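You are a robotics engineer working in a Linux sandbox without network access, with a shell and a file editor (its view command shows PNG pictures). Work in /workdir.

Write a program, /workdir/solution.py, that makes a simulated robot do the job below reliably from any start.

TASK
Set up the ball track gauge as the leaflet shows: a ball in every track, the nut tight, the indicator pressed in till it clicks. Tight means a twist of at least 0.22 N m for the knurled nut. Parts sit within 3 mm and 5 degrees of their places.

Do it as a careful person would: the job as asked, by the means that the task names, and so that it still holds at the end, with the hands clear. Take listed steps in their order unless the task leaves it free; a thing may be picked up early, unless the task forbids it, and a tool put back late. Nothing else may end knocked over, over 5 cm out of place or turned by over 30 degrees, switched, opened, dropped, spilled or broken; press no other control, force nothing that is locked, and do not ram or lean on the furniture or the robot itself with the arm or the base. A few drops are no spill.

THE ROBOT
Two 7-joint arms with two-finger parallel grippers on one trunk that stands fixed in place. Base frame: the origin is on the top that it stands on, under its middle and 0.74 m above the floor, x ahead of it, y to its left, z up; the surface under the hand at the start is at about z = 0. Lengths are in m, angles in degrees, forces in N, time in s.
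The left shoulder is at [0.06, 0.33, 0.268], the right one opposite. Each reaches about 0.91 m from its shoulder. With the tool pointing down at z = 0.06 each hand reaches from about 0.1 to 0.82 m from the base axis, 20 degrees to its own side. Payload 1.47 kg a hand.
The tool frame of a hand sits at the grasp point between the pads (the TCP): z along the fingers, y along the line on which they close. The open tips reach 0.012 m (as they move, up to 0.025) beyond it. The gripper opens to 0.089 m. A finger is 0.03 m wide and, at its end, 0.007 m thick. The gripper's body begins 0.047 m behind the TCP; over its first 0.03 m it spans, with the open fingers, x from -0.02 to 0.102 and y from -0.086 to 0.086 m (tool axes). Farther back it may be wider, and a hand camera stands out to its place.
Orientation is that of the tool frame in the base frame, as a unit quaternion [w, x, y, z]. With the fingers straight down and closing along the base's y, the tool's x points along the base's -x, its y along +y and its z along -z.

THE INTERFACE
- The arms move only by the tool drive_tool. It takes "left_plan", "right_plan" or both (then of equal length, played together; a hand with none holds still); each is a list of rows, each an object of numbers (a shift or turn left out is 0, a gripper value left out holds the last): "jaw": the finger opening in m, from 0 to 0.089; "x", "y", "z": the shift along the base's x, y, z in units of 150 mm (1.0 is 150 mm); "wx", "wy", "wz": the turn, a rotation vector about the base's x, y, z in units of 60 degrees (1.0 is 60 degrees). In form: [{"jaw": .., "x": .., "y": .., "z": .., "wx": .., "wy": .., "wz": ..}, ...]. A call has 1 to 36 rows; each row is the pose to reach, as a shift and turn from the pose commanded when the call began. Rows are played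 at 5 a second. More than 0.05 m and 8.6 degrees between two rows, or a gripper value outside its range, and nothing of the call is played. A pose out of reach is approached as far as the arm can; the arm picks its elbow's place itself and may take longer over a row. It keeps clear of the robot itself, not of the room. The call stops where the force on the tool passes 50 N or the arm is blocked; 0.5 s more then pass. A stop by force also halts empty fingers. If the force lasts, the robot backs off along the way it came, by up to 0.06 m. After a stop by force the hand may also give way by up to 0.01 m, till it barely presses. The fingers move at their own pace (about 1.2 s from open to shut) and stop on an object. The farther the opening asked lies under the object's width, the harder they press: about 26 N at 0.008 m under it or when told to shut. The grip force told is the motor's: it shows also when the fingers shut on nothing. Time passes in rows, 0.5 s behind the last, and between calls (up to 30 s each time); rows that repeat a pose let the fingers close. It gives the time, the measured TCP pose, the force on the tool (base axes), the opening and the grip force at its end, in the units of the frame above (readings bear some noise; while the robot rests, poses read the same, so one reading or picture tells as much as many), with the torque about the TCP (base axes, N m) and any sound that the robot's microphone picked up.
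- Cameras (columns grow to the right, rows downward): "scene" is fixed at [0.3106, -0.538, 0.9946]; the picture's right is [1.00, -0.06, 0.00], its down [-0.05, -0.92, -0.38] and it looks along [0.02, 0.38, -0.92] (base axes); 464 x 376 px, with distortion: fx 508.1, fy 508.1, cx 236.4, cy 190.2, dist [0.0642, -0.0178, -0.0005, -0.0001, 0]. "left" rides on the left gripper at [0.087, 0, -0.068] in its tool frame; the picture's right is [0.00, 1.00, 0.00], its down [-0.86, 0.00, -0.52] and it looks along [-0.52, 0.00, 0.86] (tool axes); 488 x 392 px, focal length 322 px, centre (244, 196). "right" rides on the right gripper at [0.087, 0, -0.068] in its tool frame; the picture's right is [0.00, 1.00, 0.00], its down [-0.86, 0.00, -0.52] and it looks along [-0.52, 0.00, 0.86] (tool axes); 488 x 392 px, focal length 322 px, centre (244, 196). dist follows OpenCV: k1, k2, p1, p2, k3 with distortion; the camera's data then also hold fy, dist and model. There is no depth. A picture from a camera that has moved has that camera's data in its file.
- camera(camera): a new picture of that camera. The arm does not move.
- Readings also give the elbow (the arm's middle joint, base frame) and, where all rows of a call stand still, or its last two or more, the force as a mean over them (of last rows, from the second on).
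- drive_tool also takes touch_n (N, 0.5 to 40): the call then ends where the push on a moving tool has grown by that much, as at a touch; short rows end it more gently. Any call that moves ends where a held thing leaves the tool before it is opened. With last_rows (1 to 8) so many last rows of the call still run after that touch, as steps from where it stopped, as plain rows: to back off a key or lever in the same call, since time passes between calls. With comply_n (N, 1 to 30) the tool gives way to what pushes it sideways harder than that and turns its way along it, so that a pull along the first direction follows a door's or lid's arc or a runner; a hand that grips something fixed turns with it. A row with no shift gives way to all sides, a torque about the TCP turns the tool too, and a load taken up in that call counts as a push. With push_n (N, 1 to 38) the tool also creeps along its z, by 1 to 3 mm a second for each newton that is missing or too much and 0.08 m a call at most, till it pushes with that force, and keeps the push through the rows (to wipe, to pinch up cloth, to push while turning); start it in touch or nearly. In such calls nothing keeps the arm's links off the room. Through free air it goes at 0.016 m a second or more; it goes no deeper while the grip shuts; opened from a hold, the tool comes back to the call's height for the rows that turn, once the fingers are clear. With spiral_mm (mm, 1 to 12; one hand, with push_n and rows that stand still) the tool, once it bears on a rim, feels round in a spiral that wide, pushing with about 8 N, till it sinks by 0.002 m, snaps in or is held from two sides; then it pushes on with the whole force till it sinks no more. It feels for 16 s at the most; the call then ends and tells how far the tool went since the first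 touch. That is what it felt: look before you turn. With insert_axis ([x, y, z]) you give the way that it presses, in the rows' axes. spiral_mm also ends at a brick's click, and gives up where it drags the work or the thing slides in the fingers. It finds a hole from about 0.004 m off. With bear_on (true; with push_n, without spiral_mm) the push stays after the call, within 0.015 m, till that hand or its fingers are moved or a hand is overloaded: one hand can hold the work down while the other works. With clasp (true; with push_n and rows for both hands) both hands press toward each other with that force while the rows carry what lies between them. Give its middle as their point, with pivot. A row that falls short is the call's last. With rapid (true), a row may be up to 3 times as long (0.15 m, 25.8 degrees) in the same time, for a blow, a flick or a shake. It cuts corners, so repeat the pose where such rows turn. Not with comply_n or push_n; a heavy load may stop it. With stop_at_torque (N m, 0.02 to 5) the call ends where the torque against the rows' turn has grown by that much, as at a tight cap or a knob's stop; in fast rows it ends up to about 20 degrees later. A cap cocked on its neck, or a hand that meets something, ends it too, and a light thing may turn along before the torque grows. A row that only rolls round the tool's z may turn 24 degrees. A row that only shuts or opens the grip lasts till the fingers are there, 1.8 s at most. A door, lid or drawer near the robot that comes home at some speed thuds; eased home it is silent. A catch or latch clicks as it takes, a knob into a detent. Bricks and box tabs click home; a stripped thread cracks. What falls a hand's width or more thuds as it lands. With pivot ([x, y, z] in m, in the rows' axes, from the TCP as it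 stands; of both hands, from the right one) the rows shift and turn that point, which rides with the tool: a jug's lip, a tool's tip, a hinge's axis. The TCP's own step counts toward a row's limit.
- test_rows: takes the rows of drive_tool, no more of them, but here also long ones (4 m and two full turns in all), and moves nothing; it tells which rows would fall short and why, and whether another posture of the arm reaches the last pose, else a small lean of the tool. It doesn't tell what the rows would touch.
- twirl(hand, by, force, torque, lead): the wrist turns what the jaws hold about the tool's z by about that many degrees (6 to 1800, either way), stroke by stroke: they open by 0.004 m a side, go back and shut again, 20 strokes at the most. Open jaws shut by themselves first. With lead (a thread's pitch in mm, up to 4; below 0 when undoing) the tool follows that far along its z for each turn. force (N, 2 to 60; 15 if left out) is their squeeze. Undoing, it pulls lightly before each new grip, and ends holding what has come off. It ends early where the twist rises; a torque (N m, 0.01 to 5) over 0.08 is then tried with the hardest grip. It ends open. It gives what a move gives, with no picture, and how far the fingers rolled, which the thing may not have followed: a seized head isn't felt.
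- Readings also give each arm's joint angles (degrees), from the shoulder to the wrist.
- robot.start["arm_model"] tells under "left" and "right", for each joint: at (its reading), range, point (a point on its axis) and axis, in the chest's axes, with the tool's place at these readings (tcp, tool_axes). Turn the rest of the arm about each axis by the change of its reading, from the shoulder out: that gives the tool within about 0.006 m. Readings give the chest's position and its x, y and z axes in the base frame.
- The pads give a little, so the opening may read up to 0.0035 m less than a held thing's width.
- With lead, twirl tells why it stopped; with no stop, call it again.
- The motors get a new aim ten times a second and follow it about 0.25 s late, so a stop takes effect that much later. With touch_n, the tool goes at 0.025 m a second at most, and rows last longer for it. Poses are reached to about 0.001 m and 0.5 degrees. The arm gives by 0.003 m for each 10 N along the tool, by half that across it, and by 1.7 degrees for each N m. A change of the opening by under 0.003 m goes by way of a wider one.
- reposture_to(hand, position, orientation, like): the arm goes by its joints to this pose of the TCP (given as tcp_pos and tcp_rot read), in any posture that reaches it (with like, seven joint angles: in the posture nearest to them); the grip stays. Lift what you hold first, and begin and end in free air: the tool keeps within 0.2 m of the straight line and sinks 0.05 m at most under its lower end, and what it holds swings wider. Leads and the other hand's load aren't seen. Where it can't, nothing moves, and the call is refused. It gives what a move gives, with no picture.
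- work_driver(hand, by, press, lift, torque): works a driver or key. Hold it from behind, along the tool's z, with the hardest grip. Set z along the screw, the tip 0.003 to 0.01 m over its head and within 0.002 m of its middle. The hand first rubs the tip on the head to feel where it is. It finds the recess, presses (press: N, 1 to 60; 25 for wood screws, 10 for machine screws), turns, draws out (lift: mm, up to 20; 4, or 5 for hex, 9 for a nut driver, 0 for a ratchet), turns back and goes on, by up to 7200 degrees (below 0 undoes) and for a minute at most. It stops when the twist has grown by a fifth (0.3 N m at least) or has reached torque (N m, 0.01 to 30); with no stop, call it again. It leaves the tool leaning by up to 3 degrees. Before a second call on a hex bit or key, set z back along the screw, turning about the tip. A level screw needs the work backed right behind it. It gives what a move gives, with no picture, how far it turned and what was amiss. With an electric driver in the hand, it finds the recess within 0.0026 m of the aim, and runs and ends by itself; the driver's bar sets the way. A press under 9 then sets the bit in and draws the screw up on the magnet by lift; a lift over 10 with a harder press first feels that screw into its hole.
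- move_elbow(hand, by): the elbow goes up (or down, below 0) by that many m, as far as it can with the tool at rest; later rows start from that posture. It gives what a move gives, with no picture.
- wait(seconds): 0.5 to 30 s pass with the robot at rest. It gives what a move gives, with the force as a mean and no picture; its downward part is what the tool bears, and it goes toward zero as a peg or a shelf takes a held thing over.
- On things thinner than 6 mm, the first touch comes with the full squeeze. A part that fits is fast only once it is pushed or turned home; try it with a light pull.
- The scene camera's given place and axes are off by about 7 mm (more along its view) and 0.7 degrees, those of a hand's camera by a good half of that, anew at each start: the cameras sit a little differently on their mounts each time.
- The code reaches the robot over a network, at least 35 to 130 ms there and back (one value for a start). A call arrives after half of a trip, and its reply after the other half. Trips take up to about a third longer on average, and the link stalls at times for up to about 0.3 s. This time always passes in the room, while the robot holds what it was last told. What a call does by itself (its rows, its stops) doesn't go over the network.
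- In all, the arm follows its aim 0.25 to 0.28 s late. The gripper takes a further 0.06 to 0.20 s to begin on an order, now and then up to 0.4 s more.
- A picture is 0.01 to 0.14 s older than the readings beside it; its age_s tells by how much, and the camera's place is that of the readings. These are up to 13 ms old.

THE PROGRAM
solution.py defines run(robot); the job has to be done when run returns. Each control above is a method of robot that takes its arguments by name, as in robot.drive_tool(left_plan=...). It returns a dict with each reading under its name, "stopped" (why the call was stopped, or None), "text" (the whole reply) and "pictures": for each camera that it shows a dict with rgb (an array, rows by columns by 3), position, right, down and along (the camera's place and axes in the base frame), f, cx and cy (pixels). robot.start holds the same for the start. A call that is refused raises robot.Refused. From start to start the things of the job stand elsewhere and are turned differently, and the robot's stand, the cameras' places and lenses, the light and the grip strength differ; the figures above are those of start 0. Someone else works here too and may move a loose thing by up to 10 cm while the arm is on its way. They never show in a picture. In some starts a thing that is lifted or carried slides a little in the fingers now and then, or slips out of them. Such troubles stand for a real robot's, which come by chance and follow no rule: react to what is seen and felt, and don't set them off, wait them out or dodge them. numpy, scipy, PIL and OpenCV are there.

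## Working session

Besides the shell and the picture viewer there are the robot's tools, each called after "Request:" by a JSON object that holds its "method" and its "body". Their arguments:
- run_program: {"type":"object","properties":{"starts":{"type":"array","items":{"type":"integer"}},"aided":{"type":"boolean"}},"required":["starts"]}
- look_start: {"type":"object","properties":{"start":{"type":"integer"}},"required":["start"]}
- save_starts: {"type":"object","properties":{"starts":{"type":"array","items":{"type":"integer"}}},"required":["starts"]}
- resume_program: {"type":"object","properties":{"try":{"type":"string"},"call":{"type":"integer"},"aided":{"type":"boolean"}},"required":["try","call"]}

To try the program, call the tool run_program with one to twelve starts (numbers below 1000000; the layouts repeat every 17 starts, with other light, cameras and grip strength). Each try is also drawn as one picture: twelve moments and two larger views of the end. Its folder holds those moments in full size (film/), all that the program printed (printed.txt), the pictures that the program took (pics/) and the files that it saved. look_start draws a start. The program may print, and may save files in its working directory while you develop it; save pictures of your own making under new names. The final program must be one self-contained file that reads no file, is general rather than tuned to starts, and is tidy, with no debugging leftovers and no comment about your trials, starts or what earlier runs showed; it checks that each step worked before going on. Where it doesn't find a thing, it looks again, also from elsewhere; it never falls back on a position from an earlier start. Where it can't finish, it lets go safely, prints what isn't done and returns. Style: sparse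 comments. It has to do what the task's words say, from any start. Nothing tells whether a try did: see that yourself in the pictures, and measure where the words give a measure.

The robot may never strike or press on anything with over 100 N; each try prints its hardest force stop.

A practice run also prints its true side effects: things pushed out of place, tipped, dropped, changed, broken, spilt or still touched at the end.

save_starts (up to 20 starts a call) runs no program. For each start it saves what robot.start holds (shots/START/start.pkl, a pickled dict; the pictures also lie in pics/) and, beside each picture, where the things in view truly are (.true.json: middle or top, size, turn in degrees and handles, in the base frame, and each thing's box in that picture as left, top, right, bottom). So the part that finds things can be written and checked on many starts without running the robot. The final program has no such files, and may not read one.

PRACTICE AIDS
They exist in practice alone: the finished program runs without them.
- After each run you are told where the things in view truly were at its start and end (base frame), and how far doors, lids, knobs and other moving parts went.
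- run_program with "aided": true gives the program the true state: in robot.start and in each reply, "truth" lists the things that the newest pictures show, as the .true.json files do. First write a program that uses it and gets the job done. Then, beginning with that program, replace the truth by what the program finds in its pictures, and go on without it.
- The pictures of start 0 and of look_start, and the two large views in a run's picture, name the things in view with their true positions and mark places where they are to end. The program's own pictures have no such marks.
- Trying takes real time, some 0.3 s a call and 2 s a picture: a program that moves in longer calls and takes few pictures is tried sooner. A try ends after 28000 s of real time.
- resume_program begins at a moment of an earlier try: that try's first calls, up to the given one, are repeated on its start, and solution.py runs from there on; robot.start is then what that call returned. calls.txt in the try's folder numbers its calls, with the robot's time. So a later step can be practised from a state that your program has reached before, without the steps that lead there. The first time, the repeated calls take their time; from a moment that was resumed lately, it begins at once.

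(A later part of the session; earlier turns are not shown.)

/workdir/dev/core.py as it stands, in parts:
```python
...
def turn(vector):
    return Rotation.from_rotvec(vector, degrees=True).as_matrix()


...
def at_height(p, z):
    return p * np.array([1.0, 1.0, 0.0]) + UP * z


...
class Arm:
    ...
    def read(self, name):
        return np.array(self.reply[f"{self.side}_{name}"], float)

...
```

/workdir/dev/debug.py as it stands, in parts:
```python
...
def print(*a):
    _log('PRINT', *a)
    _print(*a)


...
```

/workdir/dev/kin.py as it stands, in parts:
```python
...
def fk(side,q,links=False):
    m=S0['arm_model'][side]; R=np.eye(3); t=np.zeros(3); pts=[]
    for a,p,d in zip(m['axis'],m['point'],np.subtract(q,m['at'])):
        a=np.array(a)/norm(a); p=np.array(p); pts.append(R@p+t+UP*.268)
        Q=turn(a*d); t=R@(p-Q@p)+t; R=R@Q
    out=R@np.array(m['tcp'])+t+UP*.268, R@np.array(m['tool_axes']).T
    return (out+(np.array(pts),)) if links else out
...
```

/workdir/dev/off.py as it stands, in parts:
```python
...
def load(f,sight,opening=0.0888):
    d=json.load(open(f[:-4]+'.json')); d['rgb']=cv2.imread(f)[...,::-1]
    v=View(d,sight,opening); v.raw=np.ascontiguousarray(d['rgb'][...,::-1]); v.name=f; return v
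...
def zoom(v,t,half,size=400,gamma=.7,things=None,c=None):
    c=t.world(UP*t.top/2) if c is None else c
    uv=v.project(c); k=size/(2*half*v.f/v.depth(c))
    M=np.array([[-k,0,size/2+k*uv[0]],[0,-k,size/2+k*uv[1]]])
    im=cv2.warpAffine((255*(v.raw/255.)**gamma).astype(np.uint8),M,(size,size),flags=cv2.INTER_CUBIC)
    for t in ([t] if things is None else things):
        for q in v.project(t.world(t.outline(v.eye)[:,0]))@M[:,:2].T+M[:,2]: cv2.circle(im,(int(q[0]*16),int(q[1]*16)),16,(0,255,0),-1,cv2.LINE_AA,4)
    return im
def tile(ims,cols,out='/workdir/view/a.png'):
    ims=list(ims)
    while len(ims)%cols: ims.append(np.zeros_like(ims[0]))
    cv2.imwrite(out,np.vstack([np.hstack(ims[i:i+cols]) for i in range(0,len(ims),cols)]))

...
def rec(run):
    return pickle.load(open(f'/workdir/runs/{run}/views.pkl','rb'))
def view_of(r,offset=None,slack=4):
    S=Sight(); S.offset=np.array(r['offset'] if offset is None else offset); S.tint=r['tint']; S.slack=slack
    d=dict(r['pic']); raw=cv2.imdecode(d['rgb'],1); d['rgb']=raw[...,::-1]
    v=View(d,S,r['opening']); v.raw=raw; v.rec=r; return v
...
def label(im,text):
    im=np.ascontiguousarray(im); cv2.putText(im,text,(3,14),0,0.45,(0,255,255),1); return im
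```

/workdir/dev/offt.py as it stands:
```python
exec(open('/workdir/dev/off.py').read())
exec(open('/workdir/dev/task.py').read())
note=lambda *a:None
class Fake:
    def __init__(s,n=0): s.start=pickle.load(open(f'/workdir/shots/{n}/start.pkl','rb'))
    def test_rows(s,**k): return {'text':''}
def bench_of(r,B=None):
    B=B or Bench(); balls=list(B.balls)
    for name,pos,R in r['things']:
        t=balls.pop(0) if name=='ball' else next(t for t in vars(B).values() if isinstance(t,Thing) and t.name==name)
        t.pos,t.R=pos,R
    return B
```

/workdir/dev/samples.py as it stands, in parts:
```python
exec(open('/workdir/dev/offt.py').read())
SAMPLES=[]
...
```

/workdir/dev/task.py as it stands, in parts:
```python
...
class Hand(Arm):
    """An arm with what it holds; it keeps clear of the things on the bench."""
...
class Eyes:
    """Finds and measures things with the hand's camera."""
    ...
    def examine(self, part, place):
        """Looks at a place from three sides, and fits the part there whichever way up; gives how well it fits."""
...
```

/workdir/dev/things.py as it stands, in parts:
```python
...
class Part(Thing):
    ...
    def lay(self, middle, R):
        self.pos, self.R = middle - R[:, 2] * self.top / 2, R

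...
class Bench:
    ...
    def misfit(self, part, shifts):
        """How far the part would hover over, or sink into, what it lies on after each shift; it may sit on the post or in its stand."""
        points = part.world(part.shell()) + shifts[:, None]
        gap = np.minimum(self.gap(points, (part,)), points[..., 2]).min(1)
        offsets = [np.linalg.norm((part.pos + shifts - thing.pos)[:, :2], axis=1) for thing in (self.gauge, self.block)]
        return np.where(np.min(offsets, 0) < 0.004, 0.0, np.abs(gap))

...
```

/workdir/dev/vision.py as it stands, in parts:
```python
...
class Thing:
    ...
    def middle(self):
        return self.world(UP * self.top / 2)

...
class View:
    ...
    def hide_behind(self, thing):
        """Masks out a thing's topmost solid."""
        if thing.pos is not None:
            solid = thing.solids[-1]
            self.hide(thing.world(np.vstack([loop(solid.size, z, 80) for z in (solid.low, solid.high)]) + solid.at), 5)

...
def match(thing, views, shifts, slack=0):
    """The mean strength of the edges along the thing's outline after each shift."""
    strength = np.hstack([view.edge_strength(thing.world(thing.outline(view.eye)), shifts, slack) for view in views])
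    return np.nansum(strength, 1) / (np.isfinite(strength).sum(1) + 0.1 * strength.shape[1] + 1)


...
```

View /workdir/runs/025_start38/film.png

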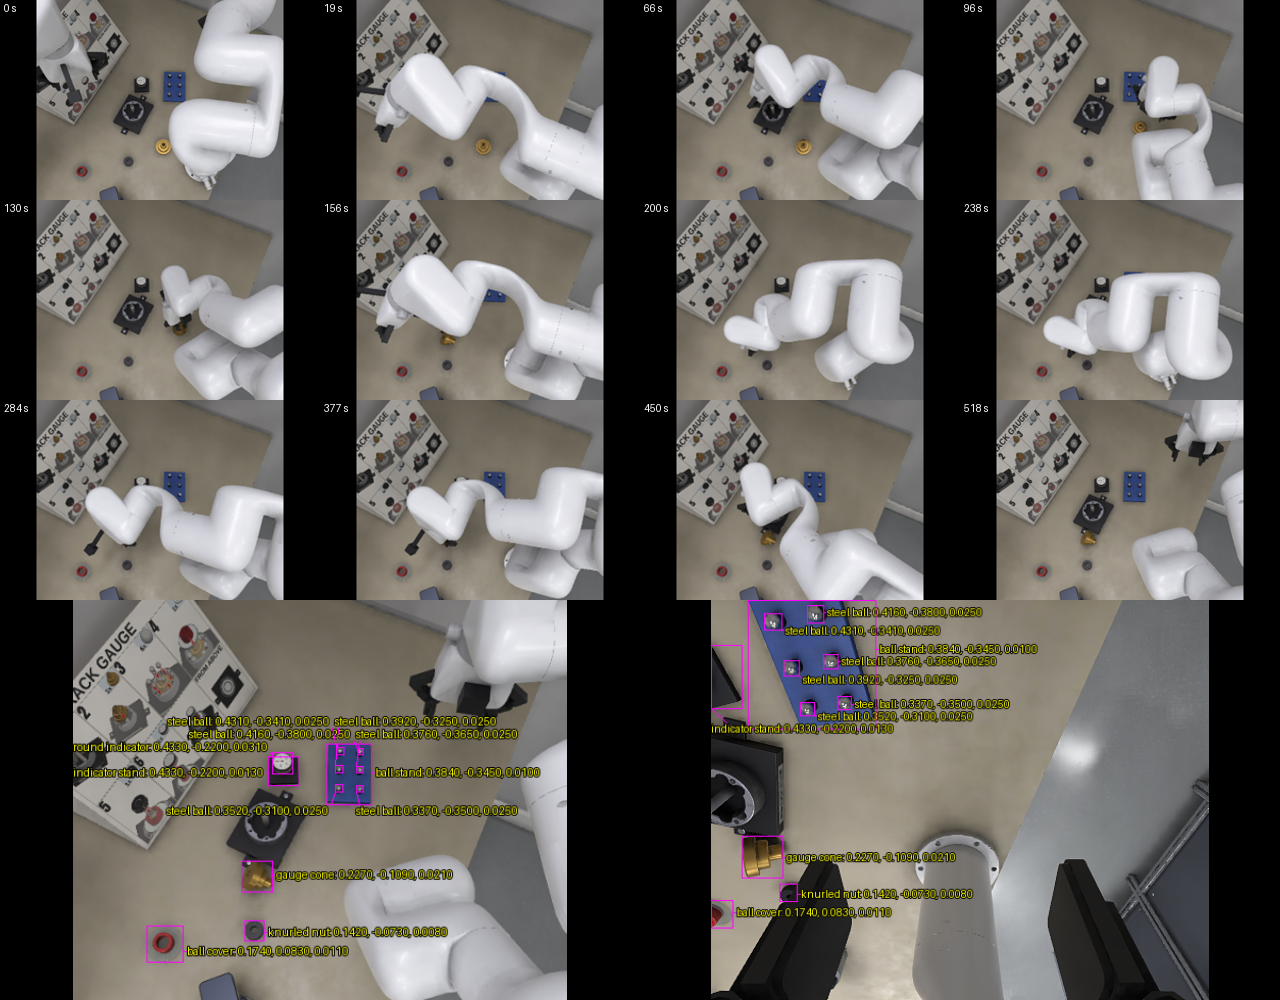

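```bash
cd /workdir && cat > /tmp/t.py <<'E'
__name__='x'
exec(open('/workdir/dev/kin.py').read())
for side,q in (('left',[4,28,-4,159,86,117,-100]),('left',[31,-10,9,47,3,143,-3]),('right',[71,38,-48,161,124,146,-170])):
    p,R,pts=fk(side,q,True); print(side,p,R[:,2],'\n',pts[[2,3,4,6]].ravel())
import json
ims=[]
for s in (4,106,7,6,108,110):
    f=f'/workdir/shots/{s}/pics/000_left.png'; d=json.load(open(f[:-4]+'.json'))
    ims.append(label(cv2.resize(cv2.imread(f.replace('left','scene')),(464,376)),str(s)))
tile(ims,3)
E
python3 /tmp/t.py
```

```text
left [0.27 0.08 0.19] [-0.01 -0.9   0.43] 
 [0.2  0.32 0.53 0.24 0.32 0.5  0.28 0.33 0.15 0.27 0.21 0.13]
left [0.22 0.17 0.64] [-0. -0. -1.] 
 [0.02 0.36 0.56 0.06 0.32 0.57 0.16 0.22 0.89 0.22 0.17 0.79]
right [ 0.28 -0.02  0.22] [-0.    0.88  0.48] 
 [ 0.12 -0.16  0.5   0.16 -0.15  0.48  0.27 -0.27  0.17  0.28 -0.15  0.15]
```

View /workdir/view/a.png

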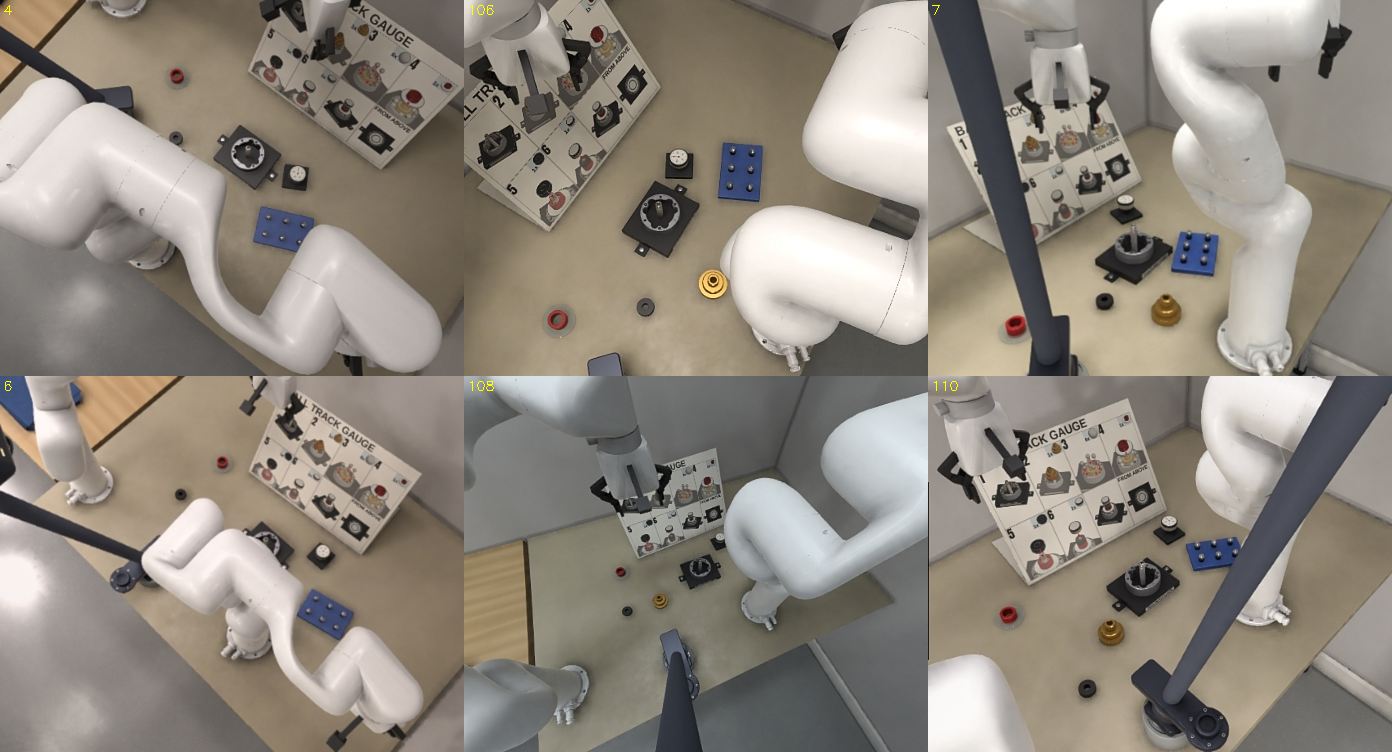

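```bash
cd /workdir
cat > dev/ex.py <<'E'
exec(open('/workdir/dev/offt.py').read())
def replay(run,last,name,place=None,verbose=True):
    R=rec(run); B=bench_of(R[last]); part=B.balls[0] if name=='ball' else getattr(B,name)
    views=[view_of(r) for r in R[last-2:last+1]]
    for v in views: v.hide_behind(B.mast); v.hide_behind(B.leaflet)
    E=Eyes(Hand(Fake(),'right',B)); it=iter(views); E.look_at=lambda *a:next(it)
    if place is None: place=views[1].eye+views[1].given_axes[:,2]*0.24
    global fit
    _fit=fit; seen=[]
    def spy(t,*a,**k):
        e=_fit(t,*a,**k); seen.append((round(e,2),round(float(t.R[2,2]),2),round(t.middle[2]*1e3,1),round(B.misfit(t,np.zeros((1,3)))[0]*1e3,1))); return e
    fit=spy; best=E.examine(part,place); fit=_fit
    if verbose: print(sorted(set(seen))[::-1][:8])
    part.lay(*best[1:]); return B,part,views,best
E
cat > /tmp/t.py <<'E'
exec(open('/workdir/dev/ex.py').read())
B,part,views,best=replay('025_start40',79,'nut'); print(best[0])
ims=[zoom(v,part,0.03,300,gamma=.5,things=[]) for v in views]
part.lay(at_height(part.middle,0.0078),turn([180,0,0])); print(fit(part,views,part.leeway,part.R,reaches=(5,4,3,2,2)),part.middle,match(part,views,np.zeros((1,3)),1))
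ims+=[zoom(v,part,0.03,300,gamma=.5) for v in views]; tile(ims,3)
E
python3 /tmp/t.py
```

```text
[(0.83, 1.0, np.float64(3.9), np.float64(4.1)), (0.82, 1.0, np.float64(3.9), np.float64(4.1)), (0.78, 1.0, np.float64(4.2), np.float64(4.6)), (0.78, 1.0, np.float64(4.1), np.float64(3.9)), (0.77, 1.0, np.float64(4.2), np.float64(4.6)), (0.77, 1.0, np.float64(4.2), np.float64(4.4)), (0.77, 1.0, np.float64(4.1), np.float64(4.1)), (0.75, 0.98, np.float64(4.3), np.float64(5.8))]
0.7837627203840979
0.7466343641281128 [ 0.32 -0.05  0.01] [0.84]
```

View /workdir/view/a.png

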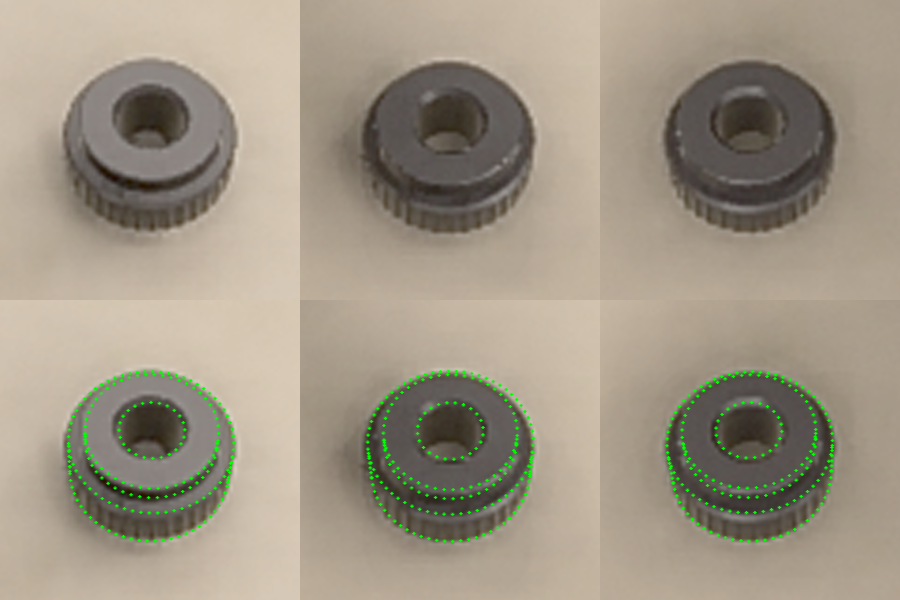

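```bash
cd /workdir; ls; ls dev; wc -l dev/*.py; cat dev/build.sh
```

```text
dev
pics
runs
shots
solution.py
start0
view
ba.py
ba2.py
ba3.py
build.sh
core.py
debug.py
e1.py
e2.py
e3.py
e4.py
e5.py
e6.py
e7.py
e8.py
ex.py
geo.py
kin.py
lg.sh
lib0.py
m1.py
m10.py
m11.py
m2.py
m3.py
m4.py
m5.py
m6.py
m7.py
m8.py
m9.py
mont.py
off.py
offt.py
samples.py
scan.py
show.py
task.py
task_v1.py
task_v2.py
things.py
things_v2.py
truth.py
vision.py
vision_v2.py
x1.py
x2.py
x3.py
    42 dev/ba.py
    75 dev/ba2.py
    49 dev/ba3.py
   173 dev/core.py
    83 dev/debug.py
    12 dev/e1.py
    34 dev/e2.py
    30 dev/e3.py
    32 dev/e4.py
    41 dev/e5.py
    16 dev/e6.py
    10 dev/e7.py
     8 dev/e8.py
    14 dev/ex.py
    48 dev/geo.py
    23 dev/kin.py
    62 dev/lib0.py
    19 dev/m1.py
     9 dev/m10.py
    25 dev/m11.py
    14 dev/m2.py
    21 dev/m3.py
    14 dev/m4.py
    22 dev/m5.py
    16 dev/m6.py
    21 dev/m7.py
    11 dev/m8.py
     8 dev/m9.py
    12 dev/mont.py
    42 dev/off.py
    12 dev/offt.py
    13 dev/samples.py
    52 dev/scan.py
     8 dev/show.py
   569 dev/task.py
   338 dev/task_v1.py
   532 dev/task_v2.py
   135 dev/things.py
   113 dev/things_v2.py
     9 dev/truth.py
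   278 dev/vision.py
   241 dev/vision_v2.py
    34 dev/x1.py
    44 dev/x2.py
    28 dev/x3.py
  3392 total
#!/bin/bash
cd /workdir; cat dev/core.py dev/vision.py dev/things.py dev/task.py > /tmp/all.py
if [ $# -eq 0 ]; then grep -v '^ *note(' /tmp/all.py > solution.py; else cat /tmp/all.py "$@" > solution.py; fi
python3 -c "import ast;ast.parse(open('/workdir/solution.py').read())"; python3 -m pyflakes solution.py 2>/dev/null; wc -l solution.py
```

```bash
cd /workdir; cat dev/core.py
```

```text
"""Sets up the ball track gauge: cone, six balls, cover, knurled nut, indicator."""
import heapq
import re
from functools import cached_property
from typing import NamedTuple

import cv2
import numpy as np
from scipy.ndimage import gaussian_filter, map_coordinates, maximum_filter
from scipy.spatial.transform import Rotation

UP = np.array([0.0, 0.0, 1.0])
CAMERA_AT = np.array([0.0864, 0.0, -0.0678])
CAMERA_AXES = np.array([[0.0, -0.85584, -0.51723], [1.0, 0.0, 0.0], [0.0, -0.51723, 0.85584]])


class Trouble(Exception):
    pass


def norm(v):
    return float(np.linalg.norm(v))


def first(items):
    return items[0]


def turn(vector):
    return Rotation.from_rotvec(vector, degrees=True).as_matrix()


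def turn_of(matrix):
    return Rotation.from_matrix(matrix).as_rotvec(degrees=True)


def spoke(angle):
    return np.array([np.cos(np.radians(angle)), np.sin(np.radians(angle)), 0.0])


def bearing(v):
    return float(np.degrees(np.arctan2(v[1], v[0])))


def at_height(p, z):
    return p * np.array([1.0, 1.0, 0.0]) + UP * z


def upright(yaw, pitch=0.0):
    """Tool axes with the fingers down and the camera facing along yaw; pitch swings the fingers that way."""
    return turn(UP * yaw) @ turn([0.0, 180.0 - pitch, 0.0])


def swing(a, b):
    """The shortest turn from direction a to direction b."""
    axis = np.cross(a, b)
    return axis * np.degrees(np.arctan2(norm(axis), a @ b)) / max(norm(axis), 1e-9)


def tip_reach(opening):
    """How far the finger tips stand beyond the TCP; the fingers ride on 55 mm links."""
    return np.sqrt(0.055 ** 2 - (opening / 2 - 0.0085) ** 2) - 0.030


class Arm:
    """One arm, moved in absolute poses."""

    def __init__(self, robot, side):
        self.robot, self.side, self.reply = robot, side, robot.start
        self.base = at_height(np.add(robot.start["chest position"], robot.start["arm_model"][side]["point"][0]), 0.0)
        self.heard = ""
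        self.sync()

    def read(self, name):
        return np.array(self.reply[f"{self.side}_{name}"], float)

    @property
    def pos(self):
        return self.read("tcp_pos")

    @property
    def rot(self):
        return Rotation.from_quat(np.roll(self.read("tcp_rot"), -1)).as_matrix()

    @property
    def opening(self):
        return float(self.read("gripper_width"))

    def sync(self):
        self.p, self.R = self.pos, self.rot

    def take(self, reply):
        self.reply = reply
        self.heard += " ".join(line for line in reply["text"].splitlines() if line.startswith("heard"))

    def heading(self, p):
        return bearing(p - self.base)

    def polar(self, p, R):
        """Heading, radius, height, wrist roll and lean: a straight line in these keeps off the arm's foot and stops."""
        heading, lean = self.heading(p), swing(-UP, R[:, 2])
        roll = (bearing(-(turn(-lean) @ R)[:, 0]) - heading) % 360
        return np.r_[heading, norm((p - self.base)[:2]), p[2], roll, (turn(-UP * heading) @ lean)[:2]]

    def pose(self, q):
        lean = turn(UP * q[0]) @ np.r_[q[4:], 0.0]
        return self.base + q[1] * spoke(q[0]) + q[2] * UP, turn(lean) @ upright(q[0] + q[3])

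    def path(self, goals, step=0.04, start=None):
        poses, here = [], start or (self.p, self.R)
        for goal in goals:
            a, b = self.polar(*here), self.polar(*goal)
            d = np.abs(b - a)
            length = norm([np.radians(d[0]) * max(a[1], b[1]), d[1], d[2]])
            count = int(np.ceil(max(length / step, (abs((b - a)[[0, 3]].sum()) + norm(d[4:]) + 0.6 * d[0]) / 7.5, 1)))
            for t in np.arange(1, count + 1) / count:
                p, R = self.pose(a + (b - a) * t)
                poses.append((here[0] + (goal[0] - here[0]) * t if length < 0.12 else p, R))
            here = goal
        return poses

    def rows(self, poses, jaw=None):
        names = ("x", "y", "z", "wx", "wy", "wz")
        rows = [dict(zip(names, np.r_[(p - self.p) / 0.15, turn_of(R @ self.R.T) / 60].tolist())) for p, R in poses]
        return {f"{self.side}_plan": rows if jaw is None else [dict(row, jaw=float(jaw)) for row in rows]}

    def play(self, poses, jaw=None, **options):
        """True if the hand got to the last pose."""
        while poses:
            count = 1
            while count < min(len(poses), 36) and norm(turn_of(poses[count][1] @ self.R.T)) < 170:
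                count += 1
            self.take(self.robot.drive_tool(**self.rows(poses[:count], jaw), **options))
            (self.p, self.R), poses = poses[count - 1], poses[count:]
            clipped, miss = "out of reach" in self.reply["text"], norm(self.pos - self.p)
            if self.reply["stopped"] or clipped or miss > 0.012 or "push_n" in options:
                self.sync()
            if self.reply["stopped"] or (clipped and miss > 0.004):
                return False
        return True

    def move(self, p=None, R=None, step=0.04, rest=1, **options):
        goal = (self.p if p is None else np.array(p, float), self.R if R is None else R)
        return self.play(self.path([goal], step) + [goal] * rest, **options)

    def settle(self, within=0.001, tries=3):
        """Works off the joints' dead band by the pose readings."""
        p, R = self.p, self.R
        for _ in range(tries):
            miss, twist = p - self.pos, turn_of(R @ self.rot.T)
            if norm(miss * [1, 1, 0.7]) < within and norm(twist) < 0.6:
                break
            if not self.play([(p + 0.7 * miss, turn(0.7 * twist * (norm(twist) > 0.3)) @ R)]):
                return False
            self.p, self.R = p, R
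        return True

    def set_jaw(self, opening):
        self.play([(self.p, self.R)], jaw=opening)
        if abs(self.opening - opening) > 0.002:
            self.play([(self.p, self.R)] * 2, jaw=opening)
        return self.opening

    def reaches(self, goals):
        """Whether the arm can follow the last stretch of this way."""
        poses = self.path(goals)
        poses = poses[::-1][::-(-len(poses) // 36)][::-1]
        text = self.robot.test_rows(**self.rows(poses))["text"]
        return all(int(row) < len(poses) - 3 for row in re.findall(r"\d+", text.partition("fall short")[2].partition("(")[0]))

    def aim_camera(self, target, distance, roll=180.0, pitch=-31.1):
        R = upright(self.heading(target) + roll, pitch)
        return target - R @ (CAMERA_AXES[:, 2] * distance + CAMERA_AT), R
```

```bash
cd /workdir; cat dev/vision.py
```

```text
def loop(size, z, count=16, phase=0.0):
    """Points round a level circle (size is a radius) or rectangle (two half sizes)."""
    angles = (np.arange(count) + 0.5 + phase) * 2 * np.pi / count
    unit = np.c_[np.cos(angles), np.sin(angles)]
    if np.ndim(size):
        unit /= np.abs(unit).max(1, keepdims=True)
    return np.c_[unit * size, np.full(count, z)]


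def finger_sections(opening, side):
    """Cross-sections of a finger in the tool frame, from the tip to the knuckle."""
    steps = ((0.0, 0.0075), (0.012, 0.012), (0.040, 0.020), (0.055, 0.045), (0.075, 0.060))
    return np.array([[[x, side * (opening / 2 + y), tip_reach(opening) - up]
                      for x in (-0.015, 0.0, 0.015) for y in (0.0, thick)] for up, thick in steps])


class Solid(NamedTuple):
    """An upright cylinder (size is its radius) or box (two half sizes)."""
    size: object
    low: float
    high: float
    at: tuple = (0.0, 0.0, 0.0)

    def gap(self, points):
        x, y, z = np.moveaxis(points - self.at, -1, 0)
        sides = [np.abs(x) - self.size[0], np.abs(y) - self.size[1]] if np.ndim(self.size) else [np.hypot(x, y) - self.size]
        out = np.array(sides + [np.maximum(self.low - z, z - self.high)])
        return np.linalg.norm(np.maximum(out, 0), axis=0) + np.minimum(out.max(0), 0)

    def outline(self, eye):
        """Pairs of neighbouring points along its rims and upright edges."""
        count, eye = 8 * int(np.clip(np.max(self.size) / 0.002, 2, 12)), eye - self.at
        pairs = [np.stack([loop(self.size, z, count), loop(self.size, z, count, 0.01)], 1) for z in {self.low, self.high}]
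        if np.ndim(self.size):
            corners = loop(self.size, 0.0, 4)
        else:
            half = np.degrees(np.arccos(self.size / max(norm(eye[:2]), self.size)))
            corners = [self.size * spoke(bearing(eye) + side * half) for side in (-1, 1)]
        pairs += [[[c + UP * z, c + UP * (z + 1e-4)]] for c in corners for z in np.arange(self.low + 0.001, self.high, 0.002)]
        return np.concatenate(pairs) + self.at


class Thing:
    """Solids with a pose. The colour named by cue sets the inner points off from the outer ones; level is its z at rest."""

    def __init__(self, name, solids, cue=None, inner=None, outer=None, yaws=(0,), tilt=0.0, level=0.0):
        self.name, self.solids, self.cue, self.inner, self.outer = name, [Solid(*s) for s in solids], cue, inner, outer
        self.turns, self.level = [turn(UP * yaw) @ turn([tilt, 0.0, 0.0]) for yaw in yaws], level
        self.pos, self.R = None, self.turns[0]
        self.top = max(solid.high for solid in self.solids)

    def world(self, points):
        return self.pos + points @ self.R.T

    @property
    def middle(self):
        return self.world(UP * self.top / 2)

    def gap(self, points):
        """Signed distance of points from the thing."""
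        local = (points - self.pos) @ self.R
        return np.min([solid.gap(local) for solid in self.solids], 0)

    def shell(self):
        """Points on the rims, in the thing's frame."""
        return np.concatenate([loop(solid.size, z, 12) + solid.at for solid in self.solids for z in (solid.low, solid.high)])

    def outline(self, eye):
        """The pairs of points on the edges that show from eye, in the thing's frame."""
        pairs = np.concatenate([solid.outline((eye - self.pos) @ self.R) for solid in self.solids])
        points = self.world(pairs[:, 0])
        ways = (eye - points) / np.linalg.norm(eye - points, axis=1, keepdims=True)
        rays = points[:, None] + ways[:, None] * np.geomspace(0.0005, 0.09, 22)[:, None]
        return pairs[self.gap(rays).min(1) > -1e-4]


class Sight:
    """What is learnt about the hand camera: its shift and turn on the mount, and the table's colour in it."""

    def __init__(self):
        self.offset, self.slack, self.tint = np.zeros(6), 20, np.zeros(3)

    def learn_tint(self, views):
        pixels = np.concatenate([view.rgb[::4, ::4][view.clear[::4, ::4] > 0] for view in views])
        logs = np.log(pixels[(pixels.max(1) < 250) & (pixels.min(1) > 40)] + 8)
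        self.tint = np.median(logs - logs.mean(1, keepdims=True), 0)


class View:
    """One picture of the hand camera, with the fingers masked out."""

    def __init__(self, picture, sight, opening):
        self.sight, self.f, self.centre = sight, picture["f"], np.array([picture["cx"], picture["cy"]]) - 0.5
        self.given_at = np.array(picture["position"], float)
        self.given_axes = Rotation.from_matrix(np.array([picture[k] for k in ("right", "down", "along")]).T).as_matrix()
        self.tool_R = self.given_axes @ CAMERA_AXES.T
        self.tool_p = self.given_at - self.tool_R @ CAMERA_AT
        self.rgb = cv2.GaussianBlur(np.asarray(picture["rgb"], np.float32), (0, 0), 0.7)
        self.clear, self.known_ridges = np.pad(np.ones(np.subtract(self.rgb.shape[:2], 2), np.uint8), 1), {}
        for side in (-1, 1):
            sections = self.tool_p + finger_sections(opening, side) @ self.tool_R.T
            for pair in zip(sections, sections[1:]):
                self.hide(np.concatenate(pair), sight.slack)

    @property
    def eye(self):
        return self.given_at + self.given_axes @ self.sight.offset[:3]

    def depth(self, points):
        return (points - self.eye) @ self.given_axes[:, 2]

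    def project(self, points, offset=None):
        offset = self.sight.offset if offset is None else offset
        local = ((points - self.given_at) @ self.given_axes - offset[:3]) @ turn(offset[3:])
        return local[..., :2] / np.maximum(local[..., 2:], 1e-3) * self.f + self.centre

    def ground(self, uv):
        """The point on the table that a pixel looks at."""
        way = self.given_axes @ turn(self.sight.offset[3:]) @ np.r_[(uv - self.centre) / self.f, 1.0]
        return self.eye - way * self.eye[2] / way[2]

    def hide(self, points, margin):
        points = points[self.depth(points) > 0.02]
        if len(points) > 2:
            hull = cv2.convexHull(self.project(points).round().astype(np.int32))
            cv2.fillPoly(self.clear, [hull], 0)
            cv2.polylines(self.clear, [hull], True, 0, 2 * margin)

    def hide_behind(self, thing):
        """Masks out a thing's topmost solid."""
        if thing.pos is not None:
            solid = thing.solids[-1]
            self.hide(thing.world(np.vstack([loop(solid.size, z, 80) for z in (solid.low, solid.high)]) + solid.at), 5)

    def pixels(self, uv):
        """Nearest rows and columns, and whether they show the scene."""
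        u, v = np.moveaxis(np.clip(uv + 0.5, 0, np.subtract(self.clear.shape[::-1], 1)).astype(np.intp), -1, 0)
        return (v, u), self.clear[v, u] > 0

    def colours(self, points):
        index, shown = self.pixels(self.project(points))
        return np.where(shown[..., None], np.log(self.rgb[index] + 20), np.nan)

    @cached_property
    def cues(self):
        """Maps of how strongly each colour shows."""
        r, g, b = np.moveaxis(np.log(cv2.GaussianBlur(self.rgb, (0, 0), 0.8) + 8) - self.sight.tint, -1, 0)
        shades = {"gold": (g - b - 0.1) / 0.2, "red": (r - g + np.minimum(b - g, 0) - 0.06) / 0.2,
                  "blue": (b - r - 0.3) / 0.2, "grey": (b - r - 0.02) / 0.06}
        cues, light = {name: np.clip(shade, 0, 1) for name, shade in shades.items()}, (r + g + b) / 1.2
        dark = np.median(light[self.clear > 0]) - light
        return dict(cues, light=light, dark=dark, plain=1 - np.max([cues["gold"], cues["red"], cues["blue"], dark - 1], 0))

    def sample(self, cue, points):
        """A colour's strength where the points show, NaN where they don't."""
        index, shown = self.pixels(self.project(points))
        return np.where(shown, self.cues[cue][index], np.nan)

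    def normals(self, pairs):
        along = self.project(pairs[:, 1]) - self.project(pairs[:, 0])
        return along[:, ::-1] * [1, -1] / (np.linalg.norm(along, axis=1, keepdims=True) + 1e-12)

    def ridges(self, slack):
        """For edges in 18 directions, maps of their strength within slack pixels; NaN where the scene doesn't show."""
        if slack not in self.known_ridges:
            down, right = np.gradient(np.log(cv2.GaussianBlur(self.rgb, (0, 0), 1.0) + 25), axis=(0, 1))
            slopes = np.array([np.linalg.norm(right * x + down * y, axis=-1) for x, y, _ in map(spoke, range(0, 180, 10))])
            ridges = np.tanh(np.maximum(slopes - 1.5 * np.roll(slopes, 9, 0), 0) / 0.07).astype(np.float32)
            self.known_ridges[slack] = np.where(self.clear > 0, maximum_filter(ridges, (1, 2 * slack + 1, 2 * slack + 1)), np.nan)
        return self.known_ridges[slack]

    def edge_strength(self, pairs, shifts, slack):
        """How strong an edge runs along each pair of points after each shift."""
        middle, normal, (rows, columns) = pairs[:, 0].mean(0), self.normals(pairs), self.clear.shape
        uv, moves = self.project(pairs[:, 0]) + 0.5, self.project(middle + shifts) - self.project(middle)
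        u, v = (np.clip(uv[:, k] + moves[:, k, None], 0, size - 1).astype(int) for k, size in enumerate((columns, rows)))
        ways = np.round(np.degrees(np.arctan2(normal[:, 1], normal[:, 0])) / 10).astype(int) % 18
        return self.ridges(slack).take((ways * rows + v) * columns + u)

    def changes(self, old, hue):
        """The strengths and places of the two spots, best of this hue, with most edges that an older view from here lacks."""
        corners = np.array([self.ground(self.centre + step) for step in loop(150.0, 0.0, 4)[:, :2]])
        warp = cv2.getPerspectiveTransform(*(view.project(corners).astype(np.float32) for view in (old, self)))
        before = [cv2.warpPerspective(ridge, warp, self.clear.shape[::-1], borderValue=1.0) for ridge in old.ridges(2)]
        fresh = np.nan_to_num((self.ridges(0) - before).max(0) - 0.15).clip(0) * (old.clear > 0)
        width = 0.012 * self.f / self.depth(self.ground(self.centre))
        weight = width * gaussian_filter(fresh, width) * (0.25 + gaussian_filter(self.cues[hue].clip(0, 1), width / 2))
        peaks = np.argwhere(weight == maximum_filter(weight, int(4 * width)))
        return [(weight[v, u], self.ground([u, v])) for v, u in peaks[np.argsort(-weight[tuple(peaks.T)])[:2]]]

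    def edges(self, pairs, reach):
        """For each pair of points: the normal in the picture, the nearest strong edge along it, and its weight."""
        uv, normal = self.project(pairs[:, 0]), self.normals(pairs)
        steps = np.arange(-reach - 1.5, reach + 1.6, 0.5)
        line = uv[:, None] + normal[:, None] * steps[:, None]
        colour = np.stack([map_coordinates(self.rgb[..., k], line.T[::-1], order=1).T for k in range(3)], -1)
        slope = np.linalg.norm(colour[:, 4:] - colour[:, :-4], axis=-1)
        before, here, after = slope[:, :-2], slope[:, 1:-1], slope[:, 2:]
        merit = np.sqrt(here) * (here >= np.maximum(before, after)) * np.exp(-0.5 * (steps[3:-3] / reach) ** 2)
        best = (np.arange(len(uv)), merit.argmax(1))
        shift = steps[3:-3][best[1]] + 0.25 * (after - before)[best] / np.maximum((2 * here - before - after)[best], 1e-3)
        weight = np.clip(here[best] / (colour.mean((1, 2)) + 30) / 0.15 - 0.4, 0, 1) * (merit[best] > 0)
        shown = self.pixels(line[:, [2, -3]])[1].all(1)
        return shown, normal, uv + normal * np.clip(shift, -reach, reach)[:, None], weight


def grid(centre, half, step):
    offsets = np.mgrid[-half:half + 1e-9:step, -half:half + 1e-9:step].reshape(2, -1).T
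    return centre + np.c_[offsets, np.zeros(len(offsets))]


def search(thing, views, places, turns):
    """Puts the thing where its colour stands out best from its surroundings; gives that contrast, 1 at most."""
    best = -1.0
    for R in turns:
        total, count = 0.0, 0.3 * len(thing.inner)
        for view in views:
            inner, outer = (view.sample(thing.cue, places[:, None] + ring @ R.T) for ring in (thing.inner, thing.outer))
            contrast = np.clip(inner - outer, -1, 1)
            total, count = total + np.nansum(contrast, 1), count + np.isfinite(contrast).sum(1)
        score = total / count
        if score.max() > best:
            best, near = score.max(), np.linalg.norm(places - places[score.argmax()], axis=1) < 0.015
            thing.pos, thing.R = places[near & (score >= best - 0.03)].mean(0), R
    return best


def match(thing, views, shifts, slack=0):
    """The mean strength of the edges along the thing's outline after each shift."""
    strength = np.hstack([view.edge_strength(thing.world(thing.outline(view.eye)), shifts, slack) for view in views])
    return np.nansum(strength, 1) / (np.isfinite(strength).sum(1) + 0.1 * strength.shape[1] + 1)


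def align(thing, views, shifts, slack=0):
    score = match(thing, views, shifts, slack)
    thing.pos = thing.pos + shifts[score.argmax()]
    return float(score.max())


def fit(thing, views, spread, axes=np.eye(3), camera_spread=(0.0,) * 6, reaches=(4, 2.5, 2)):
    """Lays the thing's outline on the edges in the views; gives the share of it that lies on edges.

    spread is how far it may shift along and turn about the given axes, camera_spread the same for the camera's mount.
    """
    sight, pos, R, middle = views[0].sight, thing.pos, thing.R, UP * thing.top / 2
    scale, offset = np.r_[spread, camera_spread], sight.offset
    free = np.eye(12)[scale > 0] * scale

    def state(x):
        change = x @ free
        turned = turn(axes @ change[3:6]) @ R
        return pos + axes @ change[:3] + (R - turned) @ middle, turned, offset + change[6:]

    def misses(x):
        p, turned, mount = state(x)
        return np.concatenate([((view.project(p + points @ turned.T, mount) - edge) * normal).sum(1)
                               for view, points, normal, edge in found])

    x = np.zeros(len(free))
    for reach in reaches:
        found, weights = [], []
        for view in views:
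            pairs = thing.outline(view.eye)
            shown, normal, edge, weight = view.edges(thing.world(pairs), reach)
            found.append((view, pairs[shown, 0], normal[shown], edge[shown]))
            weights.append(weight[shown])
        weights = np.concatenate(weights)
        if len(weights) < 10:
            return 0.0
        for _ in range(4):
            miss = misses(x)
            slopes = np.array([misses(x + 1e-3 * unit) - miss for unit in np.eye(len(x))]) / 1e-3
            pulls = slopes * weights / (1 + (miss / (0.3 * reach)) ** 2)
            x = x - np.linalg.solve(pulls @ slopes.T + np.eye(len(x)), pulls @ miss + x)
        thing.pos, thing.R, sight.offset = state(x)
    return float(np.mean(weights * (np.abs(misses(x)) < 1.2)))
```

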